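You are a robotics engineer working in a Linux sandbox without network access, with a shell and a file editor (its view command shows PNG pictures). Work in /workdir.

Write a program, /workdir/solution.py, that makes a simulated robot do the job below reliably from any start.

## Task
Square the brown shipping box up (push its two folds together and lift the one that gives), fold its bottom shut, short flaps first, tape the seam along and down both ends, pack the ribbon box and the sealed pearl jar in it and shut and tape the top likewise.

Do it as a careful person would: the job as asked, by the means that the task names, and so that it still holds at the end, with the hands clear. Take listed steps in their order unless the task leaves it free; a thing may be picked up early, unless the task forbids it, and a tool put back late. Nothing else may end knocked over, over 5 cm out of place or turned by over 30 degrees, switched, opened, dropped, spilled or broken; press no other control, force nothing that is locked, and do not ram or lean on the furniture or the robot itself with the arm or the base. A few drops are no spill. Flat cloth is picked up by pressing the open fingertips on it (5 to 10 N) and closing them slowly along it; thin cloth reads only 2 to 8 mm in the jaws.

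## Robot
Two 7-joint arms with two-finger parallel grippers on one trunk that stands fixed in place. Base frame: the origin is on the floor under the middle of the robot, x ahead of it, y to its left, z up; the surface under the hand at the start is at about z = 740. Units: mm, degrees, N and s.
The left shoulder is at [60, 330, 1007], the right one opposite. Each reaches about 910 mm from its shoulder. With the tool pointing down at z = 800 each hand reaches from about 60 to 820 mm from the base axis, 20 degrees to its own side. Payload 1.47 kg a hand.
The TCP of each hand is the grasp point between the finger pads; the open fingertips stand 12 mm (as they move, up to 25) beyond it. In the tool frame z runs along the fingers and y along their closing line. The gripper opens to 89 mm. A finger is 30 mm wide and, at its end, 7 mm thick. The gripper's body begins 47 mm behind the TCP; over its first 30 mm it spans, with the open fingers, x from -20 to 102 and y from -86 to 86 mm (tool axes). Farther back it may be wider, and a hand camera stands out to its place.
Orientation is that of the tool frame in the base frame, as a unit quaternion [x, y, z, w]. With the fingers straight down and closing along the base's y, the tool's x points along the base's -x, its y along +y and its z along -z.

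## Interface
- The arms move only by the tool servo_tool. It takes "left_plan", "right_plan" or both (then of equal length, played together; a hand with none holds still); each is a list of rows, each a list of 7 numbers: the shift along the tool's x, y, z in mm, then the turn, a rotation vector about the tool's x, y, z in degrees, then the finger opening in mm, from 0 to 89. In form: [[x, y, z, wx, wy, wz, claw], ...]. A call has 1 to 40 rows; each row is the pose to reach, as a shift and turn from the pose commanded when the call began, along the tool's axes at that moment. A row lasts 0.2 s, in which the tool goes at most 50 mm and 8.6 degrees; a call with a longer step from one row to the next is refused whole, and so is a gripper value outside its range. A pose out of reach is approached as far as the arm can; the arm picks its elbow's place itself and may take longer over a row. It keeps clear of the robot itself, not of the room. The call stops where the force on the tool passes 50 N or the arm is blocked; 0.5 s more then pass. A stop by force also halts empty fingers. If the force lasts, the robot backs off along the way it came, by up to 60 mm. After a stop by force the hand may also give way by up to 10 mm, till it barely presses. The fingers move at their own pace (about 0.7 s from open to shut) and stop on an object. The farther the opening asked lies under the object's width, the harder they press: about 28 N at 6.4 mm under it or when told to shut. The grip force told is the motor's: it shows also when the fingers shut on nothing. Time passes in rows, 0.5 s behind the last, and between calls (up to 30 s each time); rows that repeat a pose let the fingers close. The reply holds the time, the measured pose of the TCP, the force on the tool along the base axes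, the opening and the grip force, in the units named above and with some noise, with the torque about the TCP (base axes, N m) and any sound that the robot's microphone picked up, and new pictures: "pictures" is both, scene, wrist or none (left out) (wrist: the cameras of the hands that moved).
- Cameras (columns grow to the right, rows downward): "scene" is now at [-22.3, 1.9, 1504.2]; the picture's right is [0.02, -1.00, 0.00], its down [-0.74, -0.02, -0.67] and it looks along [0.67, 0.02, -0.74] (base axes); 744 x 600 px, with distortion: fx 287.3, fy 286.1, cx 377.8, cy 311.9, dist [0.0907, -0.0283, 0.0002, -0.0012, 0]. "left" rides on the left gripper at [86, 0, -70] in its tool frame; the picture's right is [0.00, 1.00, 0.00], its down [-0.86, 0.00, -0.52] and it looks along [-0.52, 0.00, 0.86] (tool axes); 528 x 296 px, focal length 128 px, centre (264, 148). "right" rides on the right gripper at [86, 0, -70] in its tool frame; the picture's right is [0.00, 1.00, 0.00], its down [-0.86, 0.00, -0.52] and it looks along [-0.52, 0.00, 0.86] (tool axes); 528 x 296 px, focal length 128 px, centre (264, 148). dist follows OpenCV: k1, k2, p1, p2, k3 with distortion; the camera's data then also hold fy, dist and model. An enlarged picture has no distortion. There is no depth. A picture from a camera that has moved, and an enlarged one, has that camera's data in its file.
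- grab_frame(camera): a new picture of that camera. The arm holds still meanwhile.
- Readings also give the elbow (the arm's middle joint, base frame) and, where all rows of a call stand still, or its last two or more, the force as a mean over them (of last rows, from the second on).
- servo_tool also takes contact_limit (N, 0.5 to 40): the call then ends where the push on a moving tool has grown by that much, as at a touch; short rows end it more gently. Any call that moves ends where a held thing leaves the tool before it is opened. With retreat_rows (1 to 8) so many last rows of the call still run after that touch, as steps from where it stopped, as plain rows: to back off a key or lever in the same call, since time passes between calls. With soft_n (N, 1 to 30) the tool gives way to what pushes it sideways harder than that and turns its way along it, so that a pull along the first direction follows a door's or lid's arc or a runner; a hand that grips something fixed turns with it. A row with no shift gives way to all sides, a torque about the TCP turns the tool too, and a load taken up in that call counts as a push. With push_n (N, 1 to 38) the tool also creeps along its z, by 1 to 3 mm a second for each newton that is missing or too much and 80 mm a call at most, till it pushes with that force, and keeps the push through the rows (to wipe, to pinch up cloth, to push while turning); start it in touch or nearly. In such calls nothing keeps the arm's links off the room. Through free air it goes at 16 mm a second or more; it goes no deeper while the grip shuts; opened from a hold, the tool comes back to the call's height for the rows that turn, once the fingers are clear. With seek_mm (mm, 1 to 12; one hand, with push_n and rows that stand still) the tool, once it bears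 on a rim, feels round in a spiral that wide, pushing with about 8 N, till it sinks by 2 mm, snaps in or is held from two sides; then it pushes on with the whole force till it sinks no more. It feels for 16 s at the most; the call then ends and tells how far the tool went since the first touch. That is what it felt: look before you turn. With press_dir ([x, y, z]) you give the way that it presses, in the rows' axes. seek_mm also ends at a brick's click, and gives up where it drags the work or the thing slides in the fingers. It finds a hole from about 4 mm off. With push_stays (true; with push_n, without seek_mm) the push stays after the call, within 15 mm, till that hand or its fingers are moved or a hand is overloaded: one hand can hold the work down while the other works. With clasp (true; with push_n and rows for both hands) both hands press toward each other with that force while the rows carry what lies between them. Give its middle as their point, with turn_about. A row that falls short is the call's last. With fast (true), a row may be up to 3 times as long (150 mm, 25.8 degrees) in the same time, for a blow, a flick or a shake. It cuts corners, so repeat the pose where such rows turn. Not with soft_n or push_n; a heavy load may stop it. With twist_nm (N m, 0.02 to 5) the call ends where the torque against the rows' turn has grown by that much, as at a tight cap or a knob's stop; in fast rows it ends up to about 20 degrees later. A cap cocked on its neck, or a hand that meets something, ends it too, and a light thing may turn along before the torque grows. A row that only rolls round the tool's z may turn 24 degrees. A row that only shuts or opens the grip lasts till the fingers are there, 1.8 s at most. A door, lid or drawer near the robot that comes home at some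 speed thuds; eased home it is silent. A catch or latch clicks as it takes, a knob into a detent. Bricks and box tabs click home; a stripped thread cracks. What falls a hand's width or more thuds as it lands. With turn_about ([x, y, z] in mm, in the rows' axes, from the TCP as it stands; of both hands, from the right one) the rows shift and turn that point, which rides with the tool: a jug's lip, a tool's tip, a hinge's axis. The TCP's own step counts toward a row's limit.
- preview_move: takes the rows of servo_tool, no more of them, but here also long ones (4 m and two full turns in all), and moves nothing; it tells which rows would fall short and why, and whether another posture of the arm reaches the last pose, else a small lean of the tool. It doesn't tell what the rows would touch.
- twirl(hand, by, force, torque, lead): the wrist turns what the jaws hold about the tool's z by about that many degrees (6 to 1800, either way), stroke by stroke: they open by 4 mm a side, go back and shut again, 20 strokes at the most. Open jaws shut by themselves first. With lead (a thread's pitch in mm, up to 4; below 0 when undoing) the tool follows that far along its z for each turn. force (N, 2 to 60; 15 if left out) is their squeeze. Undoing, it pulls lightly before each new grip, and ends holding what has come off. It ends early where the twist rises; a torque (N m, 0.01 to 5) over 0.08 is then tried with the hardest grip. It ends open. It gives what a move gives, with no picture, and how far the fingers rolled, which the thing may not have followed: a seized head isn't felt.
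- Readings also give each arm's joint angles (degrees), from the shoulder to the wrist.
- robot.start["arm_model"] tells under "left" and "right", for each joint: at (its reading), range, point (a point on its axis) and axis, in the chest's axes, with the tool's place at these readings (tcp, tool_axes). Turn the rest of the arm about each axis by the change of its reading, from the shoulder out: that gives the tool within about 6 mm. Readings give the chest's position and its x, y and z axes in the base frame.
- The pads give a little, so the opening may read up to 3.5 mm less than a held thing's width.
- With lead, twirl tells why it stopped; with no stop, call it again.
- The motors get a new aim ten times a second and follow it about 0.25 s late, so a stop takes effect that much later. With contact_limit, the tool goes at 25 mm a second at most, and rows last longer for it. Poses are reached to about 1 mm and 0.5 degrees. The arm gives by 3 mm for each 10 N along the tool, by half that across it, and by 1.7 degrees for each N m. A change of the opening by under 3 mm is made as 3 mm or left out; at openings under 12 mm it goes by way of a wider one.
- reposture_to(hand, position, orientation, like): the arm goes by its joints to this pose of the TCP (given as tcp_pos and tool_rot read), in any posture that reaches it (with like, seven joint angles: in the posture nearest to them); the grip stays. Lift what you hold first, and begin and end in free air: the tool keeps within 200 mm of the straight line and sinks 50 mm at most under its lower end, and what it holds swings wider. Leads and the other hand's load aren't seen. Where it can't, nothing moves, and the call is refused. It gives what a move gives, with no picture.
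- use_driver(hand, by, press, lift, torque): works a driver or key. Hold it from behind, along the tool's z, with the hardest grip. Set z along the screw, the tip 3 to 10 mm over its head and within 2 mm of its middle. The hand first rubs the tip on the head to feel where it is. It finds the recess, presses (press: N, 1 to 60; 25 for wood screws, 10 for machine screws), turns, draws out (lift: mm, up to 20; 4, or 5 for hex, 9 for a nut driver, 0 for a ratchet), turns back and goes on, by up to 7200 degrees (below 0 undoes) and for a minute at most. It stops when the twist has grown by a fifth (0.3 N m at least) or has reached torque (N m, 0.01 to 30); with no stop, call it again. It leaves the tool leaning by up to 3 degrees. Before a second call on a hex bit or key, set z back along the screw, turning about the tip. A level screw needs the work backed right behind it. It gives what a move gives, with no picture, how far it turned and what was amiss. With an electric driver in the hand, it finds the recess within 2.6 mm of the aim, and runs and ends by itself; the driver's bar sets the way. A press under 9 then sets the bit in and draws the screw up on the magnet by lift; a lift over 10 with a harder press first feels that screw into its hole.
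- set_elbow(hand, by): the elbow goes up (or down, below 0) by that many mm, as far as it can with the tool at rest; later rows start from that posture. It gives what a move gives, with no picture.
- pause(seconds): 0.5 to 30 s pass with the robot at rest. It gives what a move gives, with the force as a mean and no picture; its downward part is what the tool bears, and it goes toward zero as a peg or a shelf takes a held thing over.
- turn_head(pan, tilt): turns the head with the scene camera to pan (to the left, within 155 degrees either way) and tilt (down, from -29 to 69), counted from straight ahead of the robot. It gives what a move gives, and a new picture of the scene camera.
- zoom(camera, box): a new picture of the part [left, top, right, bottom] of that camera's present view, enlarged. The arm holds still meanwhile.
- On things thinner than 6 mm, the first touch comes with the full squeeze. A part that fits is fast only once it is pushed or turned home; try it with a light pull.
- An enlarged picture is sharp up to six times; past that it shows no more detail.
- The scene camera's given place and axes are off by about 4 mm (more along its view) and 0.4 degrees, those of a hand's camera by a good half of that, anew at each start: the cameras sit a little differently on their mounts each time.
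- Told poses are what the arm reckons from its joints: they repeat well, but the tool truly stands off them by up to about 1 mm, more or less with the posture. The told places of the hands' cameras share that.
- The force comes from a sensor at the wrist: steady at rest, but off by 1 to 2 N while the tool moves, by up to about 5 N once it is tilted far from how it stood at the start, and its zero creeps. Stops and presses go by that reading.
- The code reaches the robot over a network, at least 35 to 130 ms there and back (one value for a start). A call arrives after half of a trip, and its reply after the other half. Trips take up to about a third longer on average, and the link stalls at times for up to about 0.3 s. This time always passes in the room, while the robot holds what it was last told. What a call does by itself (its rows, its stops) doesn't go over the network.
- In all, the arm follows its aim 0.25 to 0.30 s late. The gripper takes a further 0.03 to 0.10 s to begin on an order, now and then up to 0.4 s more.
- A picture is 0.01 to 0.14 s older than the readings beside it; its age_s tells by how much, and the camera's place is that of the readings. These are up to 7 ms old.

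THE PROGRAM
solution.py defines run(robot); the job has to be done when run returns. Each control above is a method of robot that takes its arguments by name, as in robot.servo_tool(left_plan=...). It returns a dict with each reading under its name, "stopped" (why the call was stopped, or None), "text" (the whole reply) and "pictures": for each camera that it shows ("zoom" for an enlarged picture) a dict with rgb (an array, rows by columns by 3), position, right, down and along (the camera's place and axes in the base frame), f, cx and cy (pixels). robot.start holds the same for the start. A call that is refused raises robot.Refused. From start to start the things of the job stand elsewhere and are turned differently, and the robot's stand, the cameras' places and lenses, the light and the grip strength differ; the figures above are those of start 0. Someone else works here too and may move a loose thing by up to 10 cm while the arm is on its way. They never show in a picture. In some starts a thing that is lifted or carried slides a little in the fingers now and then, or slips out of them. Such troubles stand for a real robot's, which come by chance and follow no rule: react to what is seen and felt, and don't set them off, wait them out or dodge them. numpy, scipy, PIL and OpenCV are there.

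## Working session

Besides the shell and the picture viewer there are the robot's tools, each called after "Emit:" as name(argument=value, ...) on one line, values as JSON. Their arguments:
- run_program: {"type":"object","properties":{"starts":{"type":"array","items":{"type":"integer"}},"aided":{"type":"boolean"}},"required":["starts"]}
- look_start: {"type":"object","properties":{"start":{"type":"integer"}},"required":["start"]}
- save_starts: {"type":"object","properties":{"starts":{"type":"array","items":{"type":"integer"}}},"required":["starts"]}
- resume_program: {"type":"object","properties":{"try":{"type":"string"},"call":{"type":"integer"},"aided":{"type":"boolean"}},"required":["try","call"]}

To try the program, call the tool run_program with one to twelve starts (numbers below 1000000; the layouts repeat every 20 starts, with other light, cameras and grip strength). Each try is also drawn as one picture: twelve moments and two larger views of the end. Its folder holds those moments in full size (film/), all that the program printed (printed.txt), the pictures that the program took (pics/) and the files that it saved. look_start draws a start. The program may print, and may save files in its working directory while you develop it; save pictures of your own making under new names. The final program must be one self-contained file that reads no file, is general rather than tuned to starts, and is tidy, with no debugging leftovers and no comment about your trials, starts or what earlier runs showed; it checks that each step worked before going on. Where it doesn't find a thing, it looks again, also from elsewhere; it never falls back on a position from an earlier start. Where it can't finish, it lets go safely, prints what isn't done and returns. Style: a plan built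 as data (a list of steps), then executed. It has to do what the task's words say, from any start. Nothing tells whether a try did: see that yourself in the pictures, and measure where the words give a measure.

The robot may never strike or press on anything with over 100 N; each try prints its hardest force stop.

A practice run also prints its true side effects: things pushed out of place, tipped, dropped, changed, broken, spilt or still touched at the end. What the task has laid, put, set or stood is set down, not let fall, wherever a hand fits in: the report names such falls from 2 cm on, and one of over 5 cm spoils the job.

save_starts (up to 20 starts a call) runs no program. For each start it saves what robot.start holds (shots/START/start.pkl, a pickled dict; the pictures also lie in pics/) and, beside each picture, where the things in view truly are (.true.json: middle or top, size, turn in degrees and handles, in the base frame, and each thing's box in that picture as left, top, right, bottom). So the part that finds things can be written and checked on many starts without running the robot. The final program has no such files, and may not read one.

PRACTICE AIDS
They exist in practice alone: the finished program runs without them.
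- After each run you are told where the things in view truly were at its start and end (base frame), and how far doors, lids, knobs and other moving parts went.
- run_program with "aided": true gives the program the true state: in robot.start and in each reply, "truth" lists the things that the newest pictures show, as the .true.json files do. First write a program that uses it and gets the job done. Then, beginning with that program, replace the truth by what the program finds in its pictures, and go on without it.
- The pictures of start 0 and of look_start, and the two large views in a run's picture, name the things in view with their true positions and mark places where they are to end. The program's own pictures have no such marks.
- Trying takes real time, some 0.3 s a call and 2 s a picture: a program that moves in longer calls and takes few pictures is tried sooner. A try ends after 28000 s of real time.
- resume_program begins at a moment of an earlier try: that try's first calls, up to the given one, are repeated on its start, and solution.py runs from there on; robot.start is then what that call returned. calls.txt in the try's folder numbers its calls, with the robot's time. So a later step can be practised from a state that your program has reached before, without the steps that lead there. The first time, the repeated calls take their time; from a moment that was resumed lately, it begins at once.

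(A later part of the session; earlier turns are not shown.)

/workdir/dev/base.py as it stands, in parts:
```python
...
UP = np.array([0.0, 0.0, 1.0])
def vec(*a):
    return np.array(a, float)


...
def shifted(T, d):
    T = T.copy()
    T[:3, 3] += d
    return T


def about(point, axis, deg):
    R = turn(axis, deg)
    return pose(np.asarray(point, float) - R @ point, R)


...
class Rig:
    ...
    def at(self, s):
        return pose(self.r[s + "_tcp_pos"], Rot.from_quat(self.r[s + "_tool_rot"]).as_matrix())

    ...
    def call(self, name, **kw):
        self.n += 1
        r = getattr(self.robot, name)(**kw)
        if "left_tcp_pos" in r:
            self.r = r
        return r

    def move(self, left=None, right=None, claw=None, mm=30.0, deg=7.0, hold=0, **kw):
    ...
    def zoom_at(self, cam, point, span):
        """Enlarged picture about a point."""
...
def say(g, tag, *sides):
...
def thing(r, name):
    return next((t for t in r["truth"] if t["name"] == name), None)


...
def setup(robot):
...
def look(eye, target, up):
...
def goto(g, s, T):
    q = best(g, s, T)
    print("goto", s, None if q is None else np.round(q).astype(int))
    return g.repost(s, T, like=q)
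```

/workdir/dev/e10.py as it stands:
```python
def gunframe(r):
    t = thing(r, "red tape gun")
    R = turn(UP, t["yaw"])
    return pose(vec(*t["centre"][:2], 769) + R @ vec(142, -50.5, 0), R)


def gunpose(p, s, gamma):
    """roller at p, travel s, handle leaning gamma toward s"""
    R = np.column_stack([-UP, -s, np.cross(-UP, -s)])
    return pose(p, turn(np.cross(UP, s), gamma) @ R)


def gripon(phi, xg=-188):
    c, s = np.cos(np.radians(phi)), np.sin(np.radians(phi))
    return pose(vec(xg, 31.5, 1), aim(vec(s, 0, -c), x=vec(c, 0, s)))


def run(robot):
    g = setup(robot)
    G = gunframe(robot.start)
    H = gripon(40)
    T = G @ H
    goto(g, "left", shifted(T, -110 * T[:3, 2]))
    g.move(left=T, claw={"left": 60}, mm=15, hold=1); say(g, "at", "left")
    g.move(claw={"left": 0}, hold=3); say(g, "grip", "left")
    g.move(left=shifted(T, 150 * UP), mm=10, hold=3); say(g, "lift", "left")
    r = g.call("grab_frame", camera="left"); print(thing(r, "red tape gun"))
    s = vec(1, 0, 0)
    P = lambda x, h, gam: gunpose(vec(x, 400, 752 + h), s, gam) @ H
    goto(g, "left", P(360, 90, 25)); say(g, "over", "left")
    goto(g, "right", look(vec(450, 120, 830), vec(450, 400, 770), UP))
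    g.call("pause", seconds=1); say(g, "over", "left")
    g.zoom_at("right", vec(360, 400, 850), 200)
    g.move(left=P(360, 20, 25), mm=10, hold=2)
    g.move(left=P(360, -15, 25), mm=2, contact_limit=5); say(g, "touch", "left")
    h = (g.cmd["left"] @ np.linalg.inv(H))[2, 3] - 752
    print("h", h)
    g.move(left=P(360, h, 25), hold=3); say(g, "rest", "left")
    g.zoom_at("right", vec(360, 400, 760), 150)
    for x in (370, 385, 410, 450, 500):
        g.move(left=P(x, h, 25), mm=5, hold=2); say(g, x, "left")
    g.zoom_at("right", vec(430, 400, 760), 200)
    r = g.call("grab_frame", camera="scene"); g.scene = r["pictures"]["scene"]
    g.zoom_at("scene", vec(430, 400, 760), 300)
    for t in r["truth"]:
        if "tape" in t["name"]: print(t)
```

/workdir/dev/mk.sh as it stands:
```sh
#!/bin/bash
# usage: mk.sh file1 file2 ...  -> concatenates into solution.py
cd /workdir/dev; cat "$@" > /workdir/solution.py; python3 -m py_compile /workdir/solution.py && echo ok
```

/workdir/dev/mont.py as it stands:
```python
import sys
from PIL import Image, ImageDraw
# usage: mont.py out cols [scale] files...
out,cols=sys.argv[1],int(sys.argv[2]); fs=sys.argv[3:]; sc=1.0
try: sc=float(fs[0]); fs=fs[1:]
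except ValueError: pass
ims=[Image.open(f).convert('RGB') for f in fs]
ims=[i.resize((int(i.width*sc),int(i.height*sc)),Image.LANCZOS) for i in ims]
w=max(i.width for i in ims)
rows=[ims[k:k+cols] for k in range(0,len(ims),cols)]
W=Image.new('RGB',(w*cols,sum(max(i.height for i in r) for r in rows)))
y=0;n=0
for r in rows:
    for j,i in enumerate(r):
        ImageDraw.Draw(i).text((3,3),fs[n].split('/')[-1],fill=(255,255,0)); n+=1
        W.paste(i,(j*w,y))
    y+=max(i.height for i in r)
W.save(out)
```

Emit:
run_program(starts=[0], aided=true)

```text
start 0: the program crashed; ended at 13 s after 6 calls; force stops 0; side effects: tape gun is still touched; picture: runs/012_start0/film.png
truly, at the start (base frame, mm): ribbon box middle [693.0, -241.0, 764.0], turned -74.0 degrees; brown shipping box inside top [450.0, 205.0, 813.0], turned -107.0 degrees; sealed pearl jar middle [437.0, -292.0, 771.0], turned 25.0 degrees; red tape gun middle [521.0, 445.0, 769.0], turned 2.0 degrees; brown shipping box left wall middle [511.0, 218.0, 748.0], turned to 2.0 degrees (shut 90.0, open 0.0); upper foot middle [500.0, -615.0, 753.0], turned -2.0 degrees; swift spindle middle [465.0, -517.0, 790.0], turned 90.0 degrees; brown shipping box left bottom flap middle [423.0, 245.0, 748.0], turned to 0.0 degrees (shut 90.0, open 0.0); brown shipping box left top flap middle [599.0, 190.0, 748.0], turned to 0.0 degrees (shut 90.0, open 0.0); bearing ring middle [525.0, -517.0, 768.0], turned 90.0 degrees; yarn peg middle [445.0, -465.0, 789.0], turned 90.0 degrees; yarn peg middle [495.0, -465.0, 789.0], turned 90.0 degrees; brown shipping box front bottom flap middle [410.0, 218.0, 742.0], turned to 0.0 degrees (shut 90.0, open 0.0); brown shipping box front top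 flap middle [594.0, 160.0, 742.0], turned to 0.0 degrees (shut 90.0, open 0.0); yarn peg middle [545.0, -465.0, 789.0], turned 90.0 degrees; bearing ring middle [585.0, -517.0, 768.0], turned 90.0 degrees
truly, at the end (base frame, mm): brown shipping box middle [502.0, 189.0, 742.0], turned -107.0 degrees; ribbon box middle [693.0, -241.0, 764.0], turned -74.0 degrees; brown shipping box inside top [450.0, 205.0, 813.0], turned -107.0 degrees; sealed pearl jar middle [437.0, -292.0, 771.0], turned 25.0 degrees; red tape gun middle [521.0, 443.0, 919.0], turned 2.0 degrees; brown shipping box left bottom flap middle [423.0, 245.0, 748.0], turned to 0.0 degrees (shut 90.0, open 0.0); brown shipping box left wall middle [511.0, 218.0, 748.0], turned to 2.0 degrees (shut 90.0, open 0.0); brown shipping box front bottom flap middle [410.0, 218.0, 742.0], turned to 0.0 degrees (shut 90.0, open 0.0); upper foot middle [500.0, -615.0, 753.0], turned -2.0 degrees; swift spindle middle [465.0, -517.0, 790.0], turned 90.0 degrees; bearing ring middle [525.0, -517.0, 768.0], turned 90.0 degrees; yarn peg middle [445.0, -465.0, 789.0], turned 90.0 degrees; yarn peg middle [495.0, -465.0, 789.0], turned 90.0 degrees; yarn peg middle [545.0, -465.0, 789.0], turned 90.0 degrees; brown shipping box left top flap middle [599.0, 190.0, 748.0], turned to 0.0 degrees (shut 90.0, open 0.0); bearing ring middle [585.0, -517.0, 768.0], turned 90.0 degrees
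truly, parts that move: brown shipping box left wall turns from 90 (shut) to 0 (open) degrees: 2 at the start, 2 to 2 on the way, 2 at the end; brown shipping box left bottom flap turns from 90 (shut) to 0 (open) degrees: 0 at the start, 0 to 0 on the way, 0 at the end; brown shipping box left top flap turns from 90 (shut) to 0 (open) degrees: 0 at the start, 0 to 0 on the way, 0 at the end; brown shipping box front bottom flap turns from 90 (shut) to 0 (open) degrees: 0 at the start, 0 to 0 on the way, 0 at the end; brown shipping box front top flap turns from 90 (shut) to 0 (open) degrees: 0 at the start, 0 to 0 on the way, 0 at the end
goto left [  -7  -18   -1  161  127    4 -132]
[2] at t=6.4 stop=None
    left p=[476.6, 425.0, 771.0] dcmd=[0.9 0.6 1. ] F=[-0.2, -0.3, 0.2] M=[0.05, 0.0, 0.03] w=60.0 gf=0.2 q=[ -18   11    5  144  157   16 -167]
[3] grip t=8.2 stop=None
    left p=[476.3, 425.2, 770.7] dcmd=[0.6 0.8 0.7] F=[-1.1, 0.1, 0.5] M=[0.0, 0.08, 0.07] w=22.1 gf=27.9 q=[ -18   11    5  144  157   16 -166]
[4] lift t=13.2 stop=None
    left p=[475.4, 424.3, 920.9] dcmd=[-0.3 -0.1  0.9] F=[0.0, -0.6, -3.9] M=[-0.02, 0.3, 0.06] w=22.1 gf=28.0 q=[-10 -18   6 157  72   3 -72]
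{'name': 'red tape gun', 'centre': [521.0, 443.0, 919.0], 'size': [307.0, 125.0, 58.0], 'yaw': 2.0, 'tilt': 0, 'foot_top_z': [889.0, 950.0], 'handles': [[428.0, 422.0, 920.0]]}
goto left [-27   8  -7 106  32 111  66]
Traceback (most recent call last):
  File "solution.py", line 299, in run
    goto(g, "left", P(360, 90, 25)); say(g, "over", "left")
    ~~~~^^^^^^^^^^^^^^^^^^^^^^^^^^^
  File "solution.py", line 225, in goto
    return g.repost(s, T, like=q)
           ~~~~~~~~^^^^^^^^^^^^^^
  File "solution.py", line 122, in repost
    r = self.call("reposture_to", hand=s, position=[float(v) for v in T[:3, 3]],
  File "solution.py", line 82, in call
    r = getattr(self.robot, name)(**kw)
Refused: it found no way there; nothing moved
```

```bash
cd /workdir/dev; python3 - <<'E'
s=open('e10.py').read()
head=s[:s.index('def run')]
open('gun.py','w').write(head)
open('e10.py','w').write('''
def run(robot):
    g = setup(robot)
    G = gunframe(robot.start)
    H = gripon(20)
    T = G @ H
    goto(g, "left", shifted(T, -110 * T[:3, 2]))
    g.move(left=T, claw={"left": 60}, mm=15, hold=1); say(g, "at", "left")
    g.move(claw={"left": 0}, hold=3); say(g, "grip", "left")
    g.move(left=shifted(T, 230 * UP), mm=20, hold=3); say(g, "lift", "left")
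    s = vec(0, -1, 0)
    P = lambda y, h, gam: gunpose(vec(340, y, 752 + h), s, gam) @ H
    g.move(left=P(520, 70, 15)); say(g, "over", "left")
    goto(g, "right", look(vec(330, 130, 850), vec(340, 450, 760), UP))
    g.call("pause", seconds=1); say(g, "over", "left")
    r = g.call("grab_frame", camera="scene"); g.scene = r["pictures"]["scene"]
    g.zoom_at("scene", vec(340, 500, 860), 300)
    g.zoom_at("left", vec(340, 520, 822), 160)
    g.move(left=P(520, 20, 15), mm=10, hold=2)
    g.move(left=P(520, -15, 15), mm=2, contact_limit=5); say(g, "touch", "left")
    h = (g.cmd["left"] @ np.linalg.inv(H))[2, 3] - 752
    print("h", h)
    g.move(left=P(520, h, 15), hold=3); say(g, "rest", "left")
    for y in (510, 495, 470, 430, 390):
        g.move(left=P(y, h, 15), mm=5, hold=2); say(g, y, "left")
    g.zoom_at("right", vec(340, 430, 760), 200)
    g.zoom_at("left", vec(340, 430, 752), 200)
    r = g.call("grab_frame", camera="scene"); g.scene = r["pictures"]["scene"]
    g.zoom_at("scene", vec(340, 450, 760), 300)
    for t in r["truth"]:
        if "tape" in t["name"]: print(t)
''')
E
./mk.sh base.py kin.py gun.py e10.py
```

```text
ok
```

Emit:
run_program(starts=[0], aided=true)

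```text
start 0: the program ran to its end; ended at 35 s after 22 calls; force stops 1, the hardest at 50 N; side effects: tape gun is still touched; picture: runs/013_start0/film.png
truly, at the start (base frame, mm): ribbon box middle [693.0, -241.0, 764.0], turned -74.0 degrees; brown shipping box inside top [450.0, 205.0, 813.0], turned -107.0 degrees; sealed pearl jar middle [437.0, -292.0, 771.0], turned 25.0 degrees; red tape gun middle [521.0, 445.0, 769.0], turned 2.0 degrees; brown shipping box left wall middle [511.0, 218.0, 748.0], turned to 2.0 degrees (shut 90.0, open 0.0); upper foot middle [500.0, -615.0, 753.0], turned -2.0 degrees; swift spindle middle [465.0, -517.0, 790.0], turned 90.0 degrees; brown shipping box left bottom flap middle [423.0, 245.0, 748.0], turned to 0.0 degrees (shut 90.0, open 0.0); brown shipping box left top flap middle [599.0, 190.0, 748.0], turned to 0.0 degrees (shut 90.0, open 0.0); bearing ring middle [525.0, -517.0, 768.0], turned 90.0 degrees; yarn peg middle [445.0, -465.0, 789.0], turned 90.0 degrees; yarn peg middle [495.0, -465.0, 789.0], turned 90.0 degrees; brown shipping box front bottom flap middle [410.0, 218.0, 742.0], turned to 0.0 degrees (shut 90.0, open 0.0); brown shipping box front top flap middle [594.0, 160.0, 742.0], turned to 0.0 degrees (shut 90.0, open 0.0); yarn peg middle [545.0, -465.0, 789.0], turned 90.0 degrees; bearing ring middle [585.0, -517.0, 768.0], turned 90.0 degrees
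truly, at the end (base frame, mm): ribbon box middle [693.0, -241.0, 764.0], turned -74.0 degrees; brown shipping box inside top [441.0, 297.0, 813.0], turned -111.0 degrees; sealed pearl jar middle [437.0, -292.0, 771.0], turned 25.0 degrees; red tape gun middle [331.0, 401.0, 901.0], turned 137.0 degrees; brown shipping box right top flap middle [518.0, 86.0, 744.0], turned to -0.0 degrees (shut 90.0, open 0.0); brown shipping box back top flap middle [532.0, 113.0, 751.0], turned to 0.0 degrees (shut 90.0, open 0.0); brown shipping box right wall middle [432.0, 118.0, 744.0], turned to 2.0 degrees (shut 90.0, open 0.0); brown shipping box back wall middle [442.0, 147.0, 751.0], turned to 178.0 degrees (shut 90.0, open 0.0); brown shipping box left bottom flap middle [416.0, 339.0, 748.0], turned to 0.0 degrees (shut 90.0, open 0.0); brown shipping box front bottom flap middle [402.0, 312.0, 742.0], turned to 0.1 degrees (shut 90.0, open 0.0); brown shipping box right bottom flap middle [345.0, 152.0, 744.0], turned to -0.0 degrees (shut 90.0, open 0.0); brown shipping box left wall middle [503.0, 306.0, 748.0], turned to 2.0 degrees (shut 90.0, open 0.0); brown shipping box back bottom flap middle [352.0, 181.0, 751.0], turned to 0.0 degrees (shut 90.0, open 0.0); brown shipping box front top flap middle [582.0, 243.0, 742.0], turned to 0.0 degrees (shut 90.0, open 0.0); brown shipping box left top flap middle [589.0, 273.0, 748.0], turned to 0.0 degrees (shut 90.0, open 0.0); leaflet middle [839.0, 103.0, 873.0], turned -94.0 degrees
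truly, parts that move: brown shipping box left wall turns from 90 (shut) to 0 (open) degrees: 2 at the start, 2 to 2 on the way, 2 at the end; brown shipping box left bottom flap turns from 90 (shut) to 0 (open) degrees: 0 at the start, 0 to 0 on the way, 0 at the end; brown shipping box left top flap turns from 90 (shut) to 0 (open) degrees: 0 at the start, 0 to 0 on the way, 0 at the end; brown shipping box front bottom flap turns from 90 (shut) to 0 (open) degrees: 0 at the start, 0 to 0.1 on the way, 0.1 at the end; brown shipping box front top flap turns from 90 (shut) to 0 (open) degrees: 0 at the start, 0 to 0 on the way, 0 at the end; brown shipping box right top flap turns from 90 (shut) to 0 (open) degrees: -0 at the start, -0 to -0 on the way, -0 at the end; brown shipping box back top flap turns from 90 (shut) to 0 (open) degrees: 0 at the start, 0 to 0 on the way, 0 at the end; brown shipping box right wall turns from 90 (shut) to 0 (open) degrees: 2 at the start, 2 to 2 on the way, 2 at the end
0 -75]
[3] grip t=7.9 stop=None
    left p=[475.3, 425.3, 770.2] dcmd=[-0.4  0.9  0.2] F=[-0.7, 0.1, 0.2] M=[0.14, -0.19, 0.11] w=22.1 gf=27.9 q=[ 37  16 -41 145  77  10 -74]
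[4] lift t=11.7 stop=None
    left p=[476.1, 424.6, 999.4] dcmd=[ 0.4  0.2 -0.6] F=[-0.1, -0.6, -4.0] M=[-0.01, 0.32, 0.04] w=22.1 gf=28.0 q=[ 28 -30 -39 140 -22  46   5]
[5] over t=14.9 stop=None
    left p=[342.4, 501.8, 1012.0] dcmd=[1.4 0.  0.3] F=[0.3, 0.0, -3.6] M=[-0.17, -0.19, 0.01] w=22.1 gf=28.1 q=[ 23  30 -46  96 -16 123 -22]
goto right [ 41  87  12  85 -48 -92  -3]
[7] over t=18.6 stop=None
    left p=[341.7, 502.0, 1012.6] dcmd=[0.7 0.2 0.9] F=[0.1, 0.2, -3.9] M=[-0.18, -0.11, 0.04] w=22.1 gf=28.4 q=[ 23  30 -46  96 -16 123 -22]
    stops so far: 1, the hardest at 50 N
[12] touch t=23.7 stop=stopped in row 12 (left hand): the force on the tool changed by as muc
    left p=[341.7, 502.8, 944.3] dcmd=[0. 0. 0.] F=[0.2, 0.1, -3.7] M=[-0.18, -0.11, 0.03] w=22.1 gf=27.8 q=[ 21  36 -43 100 -12 115 -19]
    stops so far: 1, the hardest at 50 N
h 2.6193470800141085
[13] rest t=25.1 stop=None
    left p=[341.5, 501.5, 944.6] dcmd=[ 0.5 -0.3  0.2] F=[0.4, 0.2, -3.9] M=[-0.17, -0.1, 0.05] w=22.1 gf=27.7 q=[ 21  35 -43 101 -12 115 -19]
    stops so far: 1, the hardest at 50 N
[14] 510 t=26.4 stop=None
    left p=[341.7, 491.7, 944.5] dcmd=[ 0.7 -0.1  0.1] F=[0.4, 0.1, -3.9] M=[-0.17, -0.08, 0.03] w=22.1 gf=28.1 q=[ 22  35 -42 101 -12 115 -18]
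    stops so far: 1, the hardest at 50 N
[15] 495 t=28.0 stop=None
    left p=[341.1, 476.0, 944.3] dcmd=[ 0.1 -0.8 -0.1] F=[0.6, -0.1, -1.4] M=[-0.15, -0.04, 0.02] w=22.1 gf=27.7 q=[ 23  34 -42 102 -10 116 -16]
    stops so far: 1, the hardest at 50 N
[16] 470 t=30.0 stop=None
    left p=[341.5, 451.8, 944.2] dcmd=[ 0.5  0.  -0.2] F=[0.6, 0.3, 0.0] M=[-0.03, 0.05, 0.0] w=22.1 gf=27.9 q=[ 25  33 -41 103  -9 117 -13]
    stops so far: 1, the hardest at 50 N
[17] 430 t=32.5 stop=None
    left p=[341.0, 411.7, 944.2] dcmd=[ 0.  -0.1 -0.2] F=[0.5, 0.5, 0.2] M=[-0.04, 0.02, 0.02] w=22.1 gf=27.7 q=[ 28  31 -40 104  -5 119  -9]
    stops so far: 1, the hardest at 50 N
[18] 390 t=35.1 stop=None
    left p=[341.5, 370.9, 944.3] dcmd=[ 0.5 -0.9 -0.1] F=[0.4, 0.4, 0.2] M=[-0.03, 0.06, 0.01] w=22.1 gf=27.9 q=[ 31  31 -38 104  -2 121  -4]
    stops so far: 1, the hardest at 50 N
{'name': 'red tape gun', 'centre': [331.0, 401.0, 901.0], 'size': [307.0, 125.0, 58.0], 'yaw': 137.0, 'tilt': 105, 'foot_top_z': [734.0, 1067.0], 'handles': [[356.0, 360.0, 983.0]]}
```

View /workdir/runs/013_start0/film.png

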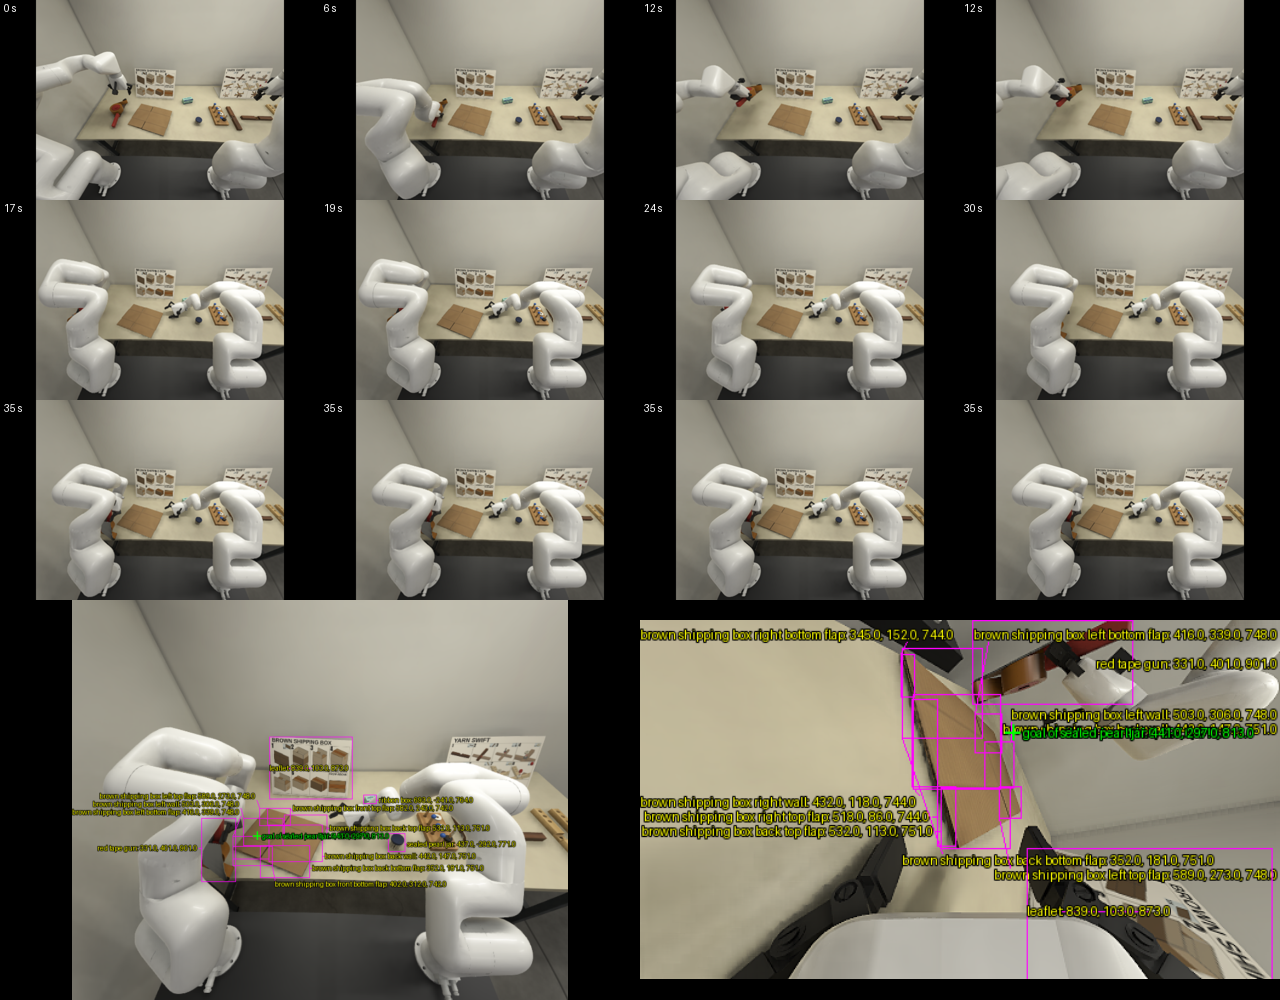

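```bash
cd /workdir; ls runs/013_start0/pics; python3 dev/mont.py pics/m.png 3 0.7 runs/013_start0/pics/*zoom.png
```

```text
000_left.json
000_left.png
000_right.json
000_right.png
000_scene.json
000_scene.png
011_scene.json
011_scene.png
012_zoom.json
012_zoom.png
013_zoom.json
013_zoom.png
025_zoom.json
025_zoom.png
026_zoom.json
026_zoom.png
027_scene.json
027_scene.png
028_zoom.json
028_zoom.png
```

View /workdir/pics/m.png

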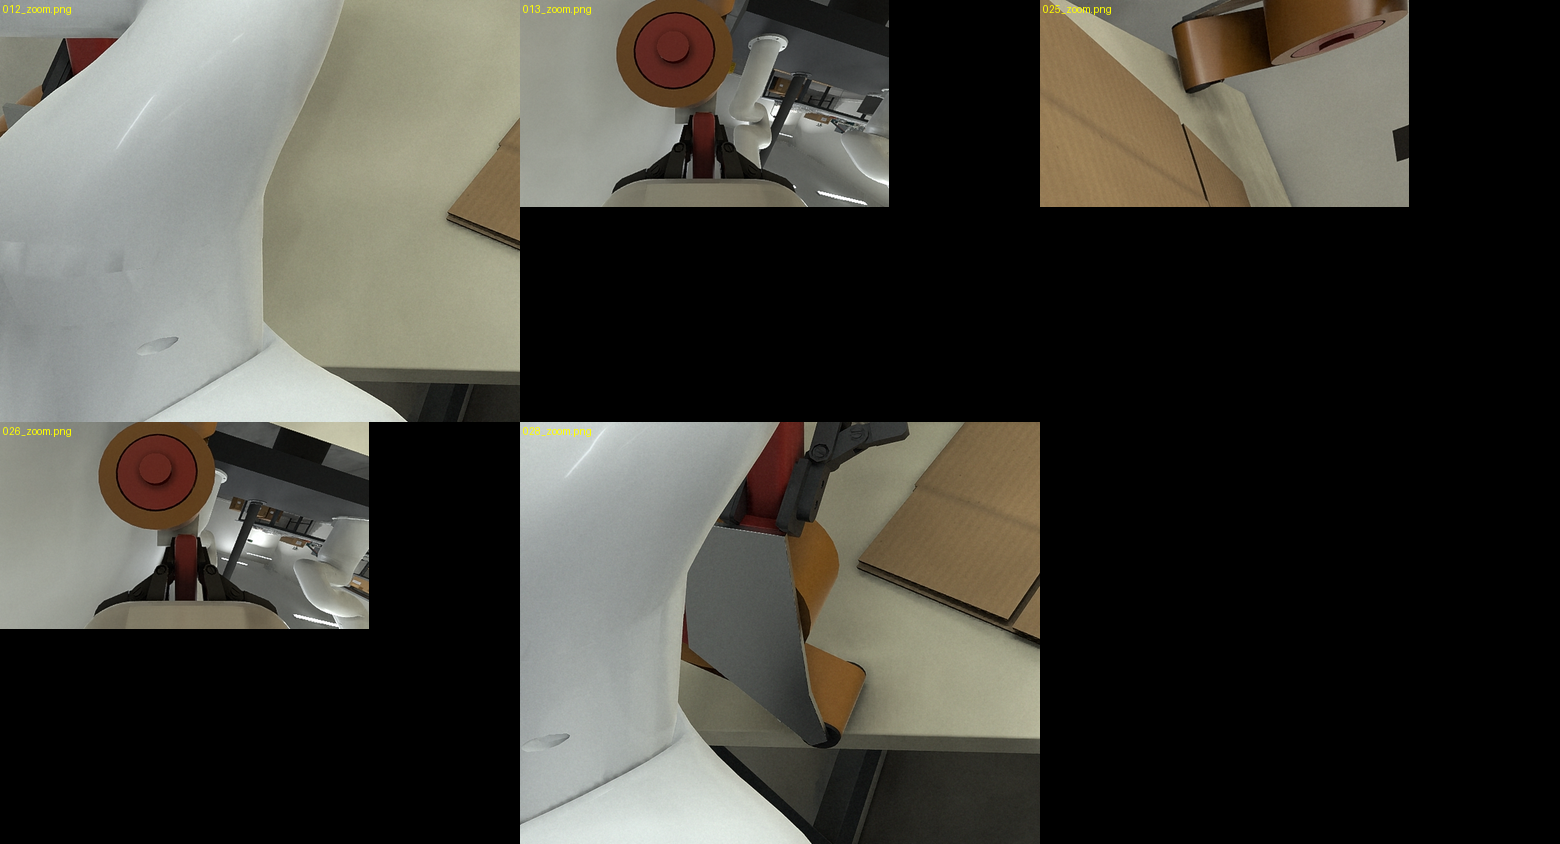

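```bash
cd /workdir/dev; cat >> gun.py <<'E'


def guncheck(g, H, tag):
    r = g.call("grab_frame", camera="left")
    t = thing(r, "red tape gun")
    Gi = np.linalg.inv(g.at("left") @ np.linalg.inv(H))
    print("   gun", tag, t and np.round((Gi @ vec(*t["centre"], 1))[:3] - vec(-142, 50.5, 0), 1), t and np.round((Gi @ vec(*t["handles"][0], 1))[:3] - vec(-234.7, 32.7, 0), 1))
    return r
E
cat > e10.py <<'E'

def run(robot):
    g = setup(robot)
    G = gunframe(robot.start)
    H = gripon(20)
    T = G @ H
    goto(g, "left", shifted(T, -110 * T[:3, 2]))
    goto(g, "right", look(vec(430, 30, 960), vec(420, 420, 760), UP))
    g.move(left=T, claw={"left": 60}, mm=15, hold=1)
    g.move(claw={"left": 0}, hold=3); guncheck(g, H, "grip")
    nose = (G @ vec(10, 0, -29, 1))[:3]
    for a in (20, 45, 70):
        g.move(left=[about(nose, G[:3, 1], b) @ T for b in np.linspace(a - 20, a, 5)], hold=1); say(g, a, "left"); guncheck(g, H, a)
    s = vec(0, -1, 0)
    P = lambda y, h, gam: gunpose(vec(440, y, 752 + h), s, gam) @ H
    g.move(left=[shifted(g.cmd["left"], 30 * UP), P(500, 50, 15)]); say(g, "over", "left"); guncheck(g, H, "over")
    g.move(left=P(500, 10, 15), mm=10, hold=2)
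    g.move(left=P(500, -15, 15), mm=2, contact_limit=12); say(g, "touch", "left")
    h = (g.cmd["left"] @ np.linalg.inv(H))[2, 3] - 752
    print("h", h)
    g.move(left=P(500, h - 2, 15), hold=3); say(g, "rest", "left")
    for y in (490, 470, 430, 390):
        g.move(left=P(y, h - 2, 15), mm=5, hold=2); say(g, y, "left")
    g.zoom_at("right", vec(440, 430, 760), 200)
    g.move(left=P(390, 60, 15), mm=5, hold=2); say(g, "up", "left")
    g.zoom_at("right", vec(440, 430, 760), 200); guncheck(g, H, "end")
E
./mk.sh base.py kin.py gun.py e10.py
```

```text
ok
```

Emit:
run_program(starts=[0], aided=true)

```text
start 0: the program ran to its end; ended at 41 s after 24 calls; force stops 0; side effects: tape gun is still touched; picture: runs/014_start0/film.png
truly, at the start (base frame, mm): ribbon box middle [693.0, -241.0, 764.0], turned -74.0 degrees; brown shipping box inside top [450.0, 205.0, 813.0], turned -107.0 degrees; sealed pearl jar middle [437.0, -292.0, 771.0], turned 25.0 degrees; red tape gun middle [521.0, 445.0, 769.0], turned 2.0 degrees; brown shipping box left wall middle [511.0, 218.0, 748.0], turned to 2.0 degrees (shut 90.0, open 0.0); upper foot middle [500.0, -615.0, 753.0], turned -2.0 degrees; swift spindle middle [465.0, -517.0, 790.0], turned 90.0 degrees; brown shipping box left bottom flap middle [423.0, 245.0, 748.0], turned to 0.0 degrees (shut 90.0, open 0.0); brown shipping box left top flap middle [599.0, 190.0, 748.0], turned to 0.0 degrees (shut 90.0, open 0.0); bearing ring middle [525.0, -517.0, 768.0], turned 90.0 degrees; yarn peg middle [445.0, -465.0, 789.0], turned 90.0 degrees; yarn peg middle [495.0, -465.0, 789.0], turned 90.0 degrees; brown shipping box front bottom flap middle [410.0, 218.0, 742.0], turned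 to 0.0 degrees (shut 90.0, open 0.0); brown shipping box front top flap middle [594.0, 160.0, 742.0], turned to 0.0 degrees (shut 90.0, open 0.0); yarn peg middle [545.0, -465.0, 789.0], turned 90.0 degrees; bearing ring middle [585.0, -517.0, 768.0], turned 90.0 degrees
truly, at the end (base frame, mm): brown shipping box inside top [450.0, 205.0, 813.0], turned -107.0 degrees; red tape gun middle [442.0, 400.0, 962.0], turned 79.0 degrees; brown shipping box back wall middle [460.0, 56.0, 751.0], turned to 178.0 degrees (shut 90.0, open 0.0); brown shipping box back bottom flap middle [368.0, 84.0, 751.0], turned to 0.0 degrees (shut 90.0, open 0.0); brown shipping box front bottom flap middle [410.0, 218.0, 742.0], turned to 0.0 degrees (shut 90.0, open 0.0); brown shipping box left bottom flap middle [423.0, 245.0, 748.0], turned to 0.0 degrees (shut 90.0, open 0.0); brown shipping box left wall middle [511.0, 218.0, 748.0], turned to 2.0 degrees (shut 90.0, open 0.0); brown shipping box back top flap middle [552.0, 27.0, 751.0], turned to 0.0 degrees (shut 90.0, open 0.0); brown shipping box left top flap middle [599.0, 190.0, 748.0], turned to 0.0 degrees (shut 90.0, open 0.0); leaflet middle [839.0, 103.0, 873.0], turned -94.0 degrees
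truly, parts that move: brown shipping box left wall turns from 90 (shut) to 0 (open) degrees: 2 at the start, 2 to 2 on the way, 2 at the end; brown shipping box left bottom flap turns from 90 (shut) to 0 (open) degrees: 0 at the start, 0 to 0 on the way, 0 at the end; brown shipping box left top flap turns from 90 (shut) to 0 (open) degrees: 0 at the start, 0 to 0 on the way, 0 at the end; brown shipping box front bottom flap turns from 90 (shut) to 0 (open) degrees: 0 at the start, 0 to 0 on the way, 0 at the end; brown shipping box front top flap turns from 90 (shut) to 0 (open) degrees: 0 at the start, 0 to 0 on the way, 0 at the end; brown shipping box back wall turns from 90 (shut) to 0 (open) degrees: 178 at the start, 178 to 178 on the way, 178 at the end; brown shipping box back bottom flap turns from 90 (shut) to 0 (open) degrees: 0 at the start, 0 to 0 on the way, 0 at the end; brown shipping box right wall turns from 90 (shut) to 0 (open) degrees: 2 at the start, 2 to 2 on the way, 2 at the end

goto right [  67   41  -41  129  131  104 -151]
   gun grip [ 0.4 -2.4  0.4] [ 0.3 -1.8  0.4]
[6] 20 t=16.2 stop=None
    left p=[497.7, 425.7, 836.1] dcmd=[-0.2  0.5  0.2] F=[-0.7, -0.4, -3.0] M=[-0.05, 0.09, 0.0] w=22.1 gf=28.1 q=[ 55  20 -68 130  27  46 -30]
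   gun 20 [ 0.3 -2.4  0.1] [ 0.1 -2.1  0.6]
[8] 45 t=18.1 stop=None
    left p=[555.0, 427.0, 900.9] dcmd=[ 0.2 -0.2 -0.3] F=[-0.3, -0.1, -3.5] M=[-0.1, 0.14, -0.01] w=22.1 gf=28.4 q=[ 28  43 -54  83  24  94 -26]
   gun 45 [ 1.  -2.  -1.2] [-0.1 -1.1  2.4]
[10] 70 t=19.8 stop=None
    left p=[590.5, 429.1, 922.0] dcmd=[0. 0. 0.] F=[-0.1, -0.1, -4.1] M=[-0.08, 0.12, 0.0] w=22.1 gf=27.8 q=[ -2  65 -24  27  14 127 -14]
    left hand out of reach, approached as far as the arm can: row 3 (row 3: the arm is stretched; short by 10.0 mm and 2.0 degrees)
   gun 70 [-1.  -1.9  1.2] [-1.5 -1.4 -2.4]
[12] over t=20.6 stop=None
    left p=[588.7, 428.8, 931.5] dcmd=[0. 0. 0.] F=[0.0, -0.1, -4.1] M=[-0.09, 0.16, 0.0] w=22.1 gf=28.2 q=[ -4  67 -24  20  14 131 -14]
    left hand out of reach, approached as far as the arm can: row 1 (row 1: the arm is stretched; short by 21.0 mm and 0.0 degrees)
   gun over [-1.  -1.6  2. ] [-2.  -1.1 -2.2]
[15] touch t=27.3 stop=stopped in row 10 (left hand): the force on the tool changed by as muc
    left p=[441.2, 481.3, 941.0] dcmd=[0. 0. 0.] F=[0.4, 0.0, -3.4] M=[-0.14, 0.0, 0.01] w=22.1 gf=27.7 q=[  6  51 -26  68 -11 130 -16]
h -0.7401947139396725
[16] rest t=28.7 stop=None
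    left p=[441.3, 481.2, 941.0] dcmd=[ 0.3 -0.6  2. ] F=[0.3, -0.6, 2.9] M=[-0.16, 0.02, 0.0] w=22.1 gf=27.4 q=[  6  51 -26  68 -11 130 -16]
[17] 490 t=30.0 stop=None
    left p=[441.3, 472.1, 940.9] dcmd=[0.3 0.3 1.9] F=[0.2, 0.9, 2.7] M=[0.12, 0.04, 0.03] w=22.1 gf=28.5 q=[  7  50 -26  68 -10 130 -14]
[18] 470 t=31.8 stop=None
    left p=[441.7, 452.1, 940.8] dcmd=[0.7 0.3 1.8] F=[0.2, 1.0, 3.2] M=[0.09, 0.09, 0.05] w=22.1 gf=27.9 q=[  8  50 -26  69  -9 131 -12]
[19] 430 t=34.4 stop=None
    left p=[441.5, 411.4, 940.8] dcmd=[ 0.5 -0.4  1.8] F=[0.2, 0.6, 3.6] M=[0.14, 0.04, -0.02] w=22.1 gf=27.6 q=[ 11  48 -25  70  -5 132  -8]
[20] 390 t=37.0 stop=None
    left p=[441.7, 371.6, 940.9] dcmd=[ 0.7 -0.2  1.9] F=[0.3, 0.8, 4.0] M=[0.11, -0.01, 0.0] w=22.1 gf=27.9 q=[ 14  48 -24  71  -2 133  -4]
[22] up t=40.6 stop=None
    left p=[441.3, 371.5, 1001.0] dcmd=[ 0.3 -0.3 -0.7] F=[0.4, 0.0, -3.9] M=[-0.16, -0.02, 0.01] w=22.1 gf=28.2 q=[ 14  45 -24  66  -4 141  -6]
   gun end [-1.9 -1.3  1.6] [-1.9 -1.1 -3.2]
```

```bash
cd /workdir; cut -c1-170 runs/014_start0/printed.txt | head -12; python3 dev/mont.py pics/m.png 2 runs/014_start0/pics/*zoom.png
```

```text
goto left [ 18 -21 -38 159 -20  20   0]
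goto right [  67   41  -41  129  131  104 -151]
   gun grip [ 0.4 -2.4  0.4] [ 0.3 -1.8  0.4]
[6] 20 t=16.2 stop=None
    left p=[497.7, 425.7, 836.1] dcmd=[-0.2  0.5  0.2] F=[-0.7, -0.4, -3.0] M=[-0.05, 0.09, 0.0] w=22.1 gf=28.1 q=[ 55  20 -68 130  27  46 -30]
   gun 20 [ 0.3 -2.4  0.1] [ 0.1 -2.1  0.6]
[8] 45 t=18.1 stop=None
    left p=[555.0, 427.0, 900.9] dcmd=[ 0.2 -0.2 -0.3] F=[-0.3, -0.1, -3.5] M=[-0.1, 0.14, -0.01] w=22.1 gf=28.4 q=[ 28  43 -54  83  24  94 -26]
   gun 45 [ 1.  -2.  -1.2] [-0.1 -1.1  2.4]
[10] 70 t=19.8 stop=None
    left p=[590.5, 429.1, 922.0] dcmd=[0. 0. 0.] F=[-0.1, -0.1, -4.1] M=[-0.08, 0.12, 0.0] w=22.1 gf=27.8 q=[ -2  65 -24  27  14 127 -14]
    left hand out of reach, approached as far as the arm can: row 3 (row 3: the arm is stretched; short by 10.0 mm and 2.0 degrees)
```

View /workdir/pics/m.png

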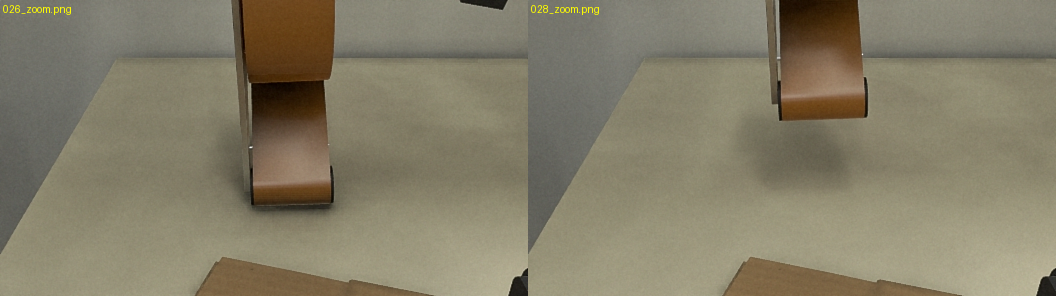

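```bash
cd /workdir/dev; cat > e11.py <<'E'

def run(robot):
    g = setup(robot)
    H = gripon(20)
    s = vec(0, -1, 0)
    P = lambda y, h, gam: gunpose(vec(440, y, 763 + h), s, gam) @ H
    g.move(right=shifted(g.cmd["right"], vec(0, -200, 60)))
    g.move(left=P(200, 30, 15))
    g.move(left=P(200, -15, 15), mm=2, contact_limit=12); say(g, "touch", "left")
    h = (g.cmd["left"] @ np.linalg.inv(H))[2, 3] - 763
    print("h", h)
    g.move(left=P(200, h - 3, 15), hold=3); say(g, "rest", "left")
    for y in (190, 170, 140, 110):
        g.move(left=P(y, h - 3, 15), mm=5, hold=2); say(g, y, "left")
    g.zoom_at("right", vec(440, 130, 760), 250)
    g.move(left=P(110, 40, 15), mm=5, hold=2); say(g, "up", "left")
    g.zoom_at("right", vec(440, 130, 760), 250); r = guncheck(g, H, "end")
    print([t for t in r["truth"] if "shipping" not in t["name"]])
E
./mk.sh base.py kin.py gun.py e11.py
```

```text
ok
```

Emit:
resume_program(try="014_start0", call=24, aided=true)

```text
start 0: the program ran to its end; ended at 63 s after 12 calls; force stops 0; side effects: tape gun is still touched; picture: runs/015_start0/film.png
truly, at the start (base frame, mm): ribbon box middle [693.0, -241.0, 764.0], turned -74.0 degrees; brown shipping box inside top [450.0, 205.0, 813.0], turned -107.0 degrees; sealed pearl jar middle [437.0, -292.0, 771.0], turned 25.0 degrees; red tape gun middle [521.0, 445.0, 769.0], turned 2.0 degrees; brown shipping box left wall middle [511.0, 218.0, 748.0], turned to 2.0 degrees (shut 90.0, open 0.0); upper foot middle [500.0, -615.0, 753.0], turned -2.0 degrees; swift spindle middle [465.0, -517.0, 790.0], turned 90.0 degrees; brown shipping box left bottom flap middle [423.0, 245.0, 748.0], turned to 0.0 degrees (shut 90.0, open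 0.0); brown shipping box left top flap middle [599.0, 190.0, 748.0], turned to 0.0 degrees (shut 90.0, open 0.0); bearing ring middle [525.0, -517.0, 768.0], turned 90.0 degrees; yarn peg middle [445.0, -465.0, 789.0], turned 90.0 degrees; yarn peg middle [495.0, -465.0, 789.0], turned 90.0 degrees; brown shipping box front bottom flap middle [410.0, 218.0, 742.0], turned to 0.0 degrees (shut 90.0, open 0.0); brown shipping box front top flap middle [594.0, 160.0, 742.0], turned to 0.0 degrees (shut 90.0, open 0.0); yarn peg middle [545.0, -465.0, 789.0], turned 90.0 degrees; bearing ring middle [585.0, -517.0, 768.0], turned 90.0 degrees
truly, at the end (base frame, mm): ribbon box middle [693.0, -241.0, 764.0], turned -74.0 degrees; brown shipping box inside top [436.0, -5.0, 813.0], turned -95.0 degrees; sealed pearl jar middle [437.0, -292.0, 771.0], turned 25.0 degrees; red tape gun middle [475.0, 128.0, 892.0], turned 21.0 degrees; brown shipping box back bottom flap middle [384.0, -142.0, 751.0], turned to 0.0 degrees (shut 90.0, open 0.0); brown shipping box back wall middle [480.0, -149.0, 751.0], turned to 178.0 degrees (shut 90.0, open 0.0); brown shipping box front bottom flap middle [395.0, -2.0, 742.0], turned to 0.0 degrees (shut 90.0, open 0.0); brown shipping box left bottom flap middle [401.0, 28.0, 748.0], turned to 0.4 degrees (shut 90.0, open 0.0); brown shipping box left wall middle [493.0, 20.0, 748.0], turned to 2.0 degrees (shut 90.0, open 0.0); brown shipping box back top flap middle [576.0, -157.0, 751.0], turned to 0.0 degrees (shut 90.0, open 0.0); brown shipping box front top flap middle [587.0, -17.0, 742.0], turned to 0.0 degrees (shut 90.0, open 0.0); brown shipping box left top flap middle [585.0, 13.0, 748.0], turned to 0.0 degrees (shut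 90.0, open 0.0); leaflet middle [839.0, 103.0, 873.0], turned -94.0 degrees
truly, parts that move: brown shipping box left wall turns from 90 (shut) to 0 (open) degrees: 2 at the start, 2 to 2 on the way, 2 at the end; brown shipping box left bottom flap turns from 90 (shut) to 0 (open) degrees: 0 at the start, 0 to 0.4 on the way, 0.4 at the end; brown shipping box left top flap turns from 90 (shut) to 0 (open) degrees: 0 at the start, 0 to 0 on the way, 0 at the end; brown shipping box front bottom flap turns from 90 (shut) to 0 (open) degrees: 0 at the start, 0 to 0 on the way, 0 at the end; brown shipping box front top flap turns from 90 (shut) to 0 (open) degrees: 0 at the start, 0 to 0 on the way, 0 at the end; brown shipping box back wall turns from 90 (shut) to 0 (open) degrees: 178 at the start, 178 to 178 on the way, 178 at the end; brown shipping box back bottom flap turns from 90 (shut) to 0 (open) degrees: 0 at the start, 0 to 0 on the way, 0 at the end; brown shipping box right wall turns from 90 (shut) to 0 (open) degrees: 2 at the start, 2 to 2 on the way, 2 at the end
[3] touch t=50.0 stop=None
    left p=[440.5, 180.9, 943.3] dcmd=[-0.5 -0.9  5.6] F=[-0.7, -1.6, 15.2] M=[2.13, -0.27, 0.14] w=40.5 gf=27.9 q=[ 28  54 -24  58  20 142  20]
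h -15.0
[4] rest t=51.3 stop=None
    left p=[440.7, 180.7, 940.7] dcmd=[-0.3 -1.1  6. ] F=[-0.8, -1.9, 15.2] M=[2.15, -0.24, 0.14] w=41.2 gf=27.3 q=[ 28  54 -24  58  20 141  20]
[5] 190 t=52.7 stop=None
    left p=[441.0, 172.6, 939.2] dcmd=[0.  0.8 4.5] F=[-0.1, 1.2, 11.7] M=[2.18, -0.35, 0.09] w=41.2 gf=27.9 q=[ 28  55 -23  58  21 141  22]
[6] 170 t=54.5 stop=None
    left p=[441.2, 152.8, 939.1] dcmd=[0.2 1.  4.4] F=[0.1, 1.1, 11.6] M=[2.16, -0.42, 0.03] w=41.2 gf=27.3 q=[ 28  57 -22  54  24 142  25]
[7] 140 t=56.6 stop=None
    left p=[441.2, 122.3, 938.5] dcmd=[0.2 0.5 3.8] F=[0.5, 1.6, 11.3] M=[2.16, -0.44, 0.05] w=41.6 gf=27.7 q=[ 29  60 -21  48  28 144  31]
[8] 110 t=58.8 stop=None
    left p=[440.4, 92.0, 938.8] dcmd=[-0.6  0.2  4.1] F=[0.4, 1.3, 10.5] M=[1.97, -0.43, 0.03] w=41.6 gf=27.9 q=[ 28  64 -18  40  34 147  37]
[10] up t=62.9 stop=None
    left p=[441.3, 91.9, 992.0] dcmd=[ 0.3  0.1 -0.7] F=[0.4, -0.4, 0.4] M=[-0.2, -0.02, -0.03] w=23.9 gf=5.8 q=[ 24  65 -14  30  39 154  43]
   gun end [59.8 -9.  34.9] [68.1 -2.5 -6.3]
[{'name': 'ribbon box', 'centre': [693.0, -241.0, 764.0], 'size': [100.0, 48.0, 48.0], 'yaw': -74.0, 'tilt': 0, 'foot_top_z': [740.0, 788.0]}, {'name': 'sealed pearl jar', 'centre': [437.0, -292.0, 771.0], 'size': [53.0, 53.0, 62.0], 'yaw': 25.0, 'tilt': 0, 'foot_top_z': [740.0, 802.0]}, {'name': 'red tape gun', 'centre': [475.0, 128.0, 892.0], 'size': [307.0, 125.0, 58.0], 'yaw': 21.0, 'tilt': 65, 'foot_top_z': [732.0, 1052.0], 'handles': [[434.0, 96.0, 971.0]]}, {'name': 'yarn peg', 'centre': [445.0, -465.0, 789.0], 'size': [20.0, 20.0, 90.0], 'yaw': 90.0, 'tilt': 0, 'foot_top_z': [744.0, 834.0]}, {'name': 'yarn peg', 'centre': [495.0, -465.0, 789.0], 'size': [20.0, 20.0, 90.0], 'yaw': 90.0, 'tilt': 0, 'foot_top_z': [744.0, 834.0]}]
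```

```bash
cd /workdir; python3 dev/mont.py pics/m.png 2 runs/015_start0/pics/*zoom.png
```

```text
(no output)
```

View /workdir/pics/m.png

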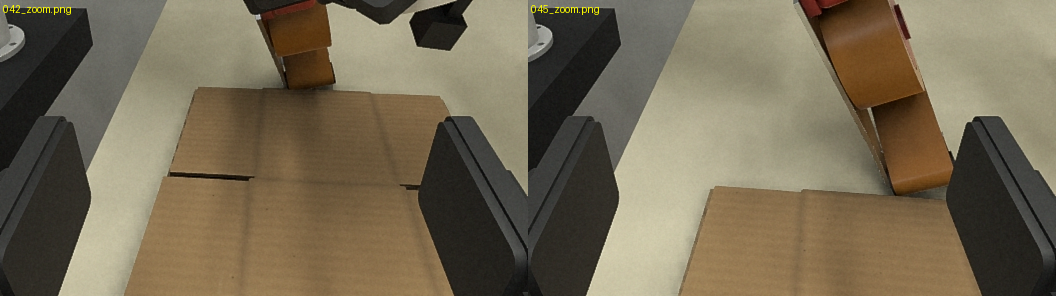

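```bash
cd /workdir; cat runs/015_start0/calls.txt | tail -14; ls runs/015_start0/film; python3 - <<'E'
from PIL import Image
import glob
fs=sorted(glob.glob('runs/015_start0/film/*.png'))
print(Image.open(fs[0]).size)
W=Image.new('RGB',(400*4,300*3))
for i,f in enumerate(fs):
    im=Image.open(f); w,h=im.size
    W.paste(im.crop((int(w*.22),int(h*.35),int(w*.72),int(h*.8))).resize((400,300)),((i%4)*400,(i//4)*300))
W.save('pics/m.png')
E
```

```text
23 40.8 s zoom
24 40.8 s grab_frame
25 42.8 s servo_tool
26 44.8 s servo_tool
27 50.0 s servo_tool
28 51.3 s servo_tool
29 52.7 s servo_tool
30 54.5 s servo_tool
31 56.6 s servo_tool
32 58.8 s servo_tool
33 59.0 s zoom
34 62.9 s servo_tool
35 62.9 s zoom
36 63.0 s grab_frame
00_0s.png
01_10s.png
02_16s.png
03_25s.png
04_30s.png
05_37s.png
06_37s.png
07_43s.png
08_50s.png
09_57s.png
10_63s.png
11_63s.png
(640, 400)
```

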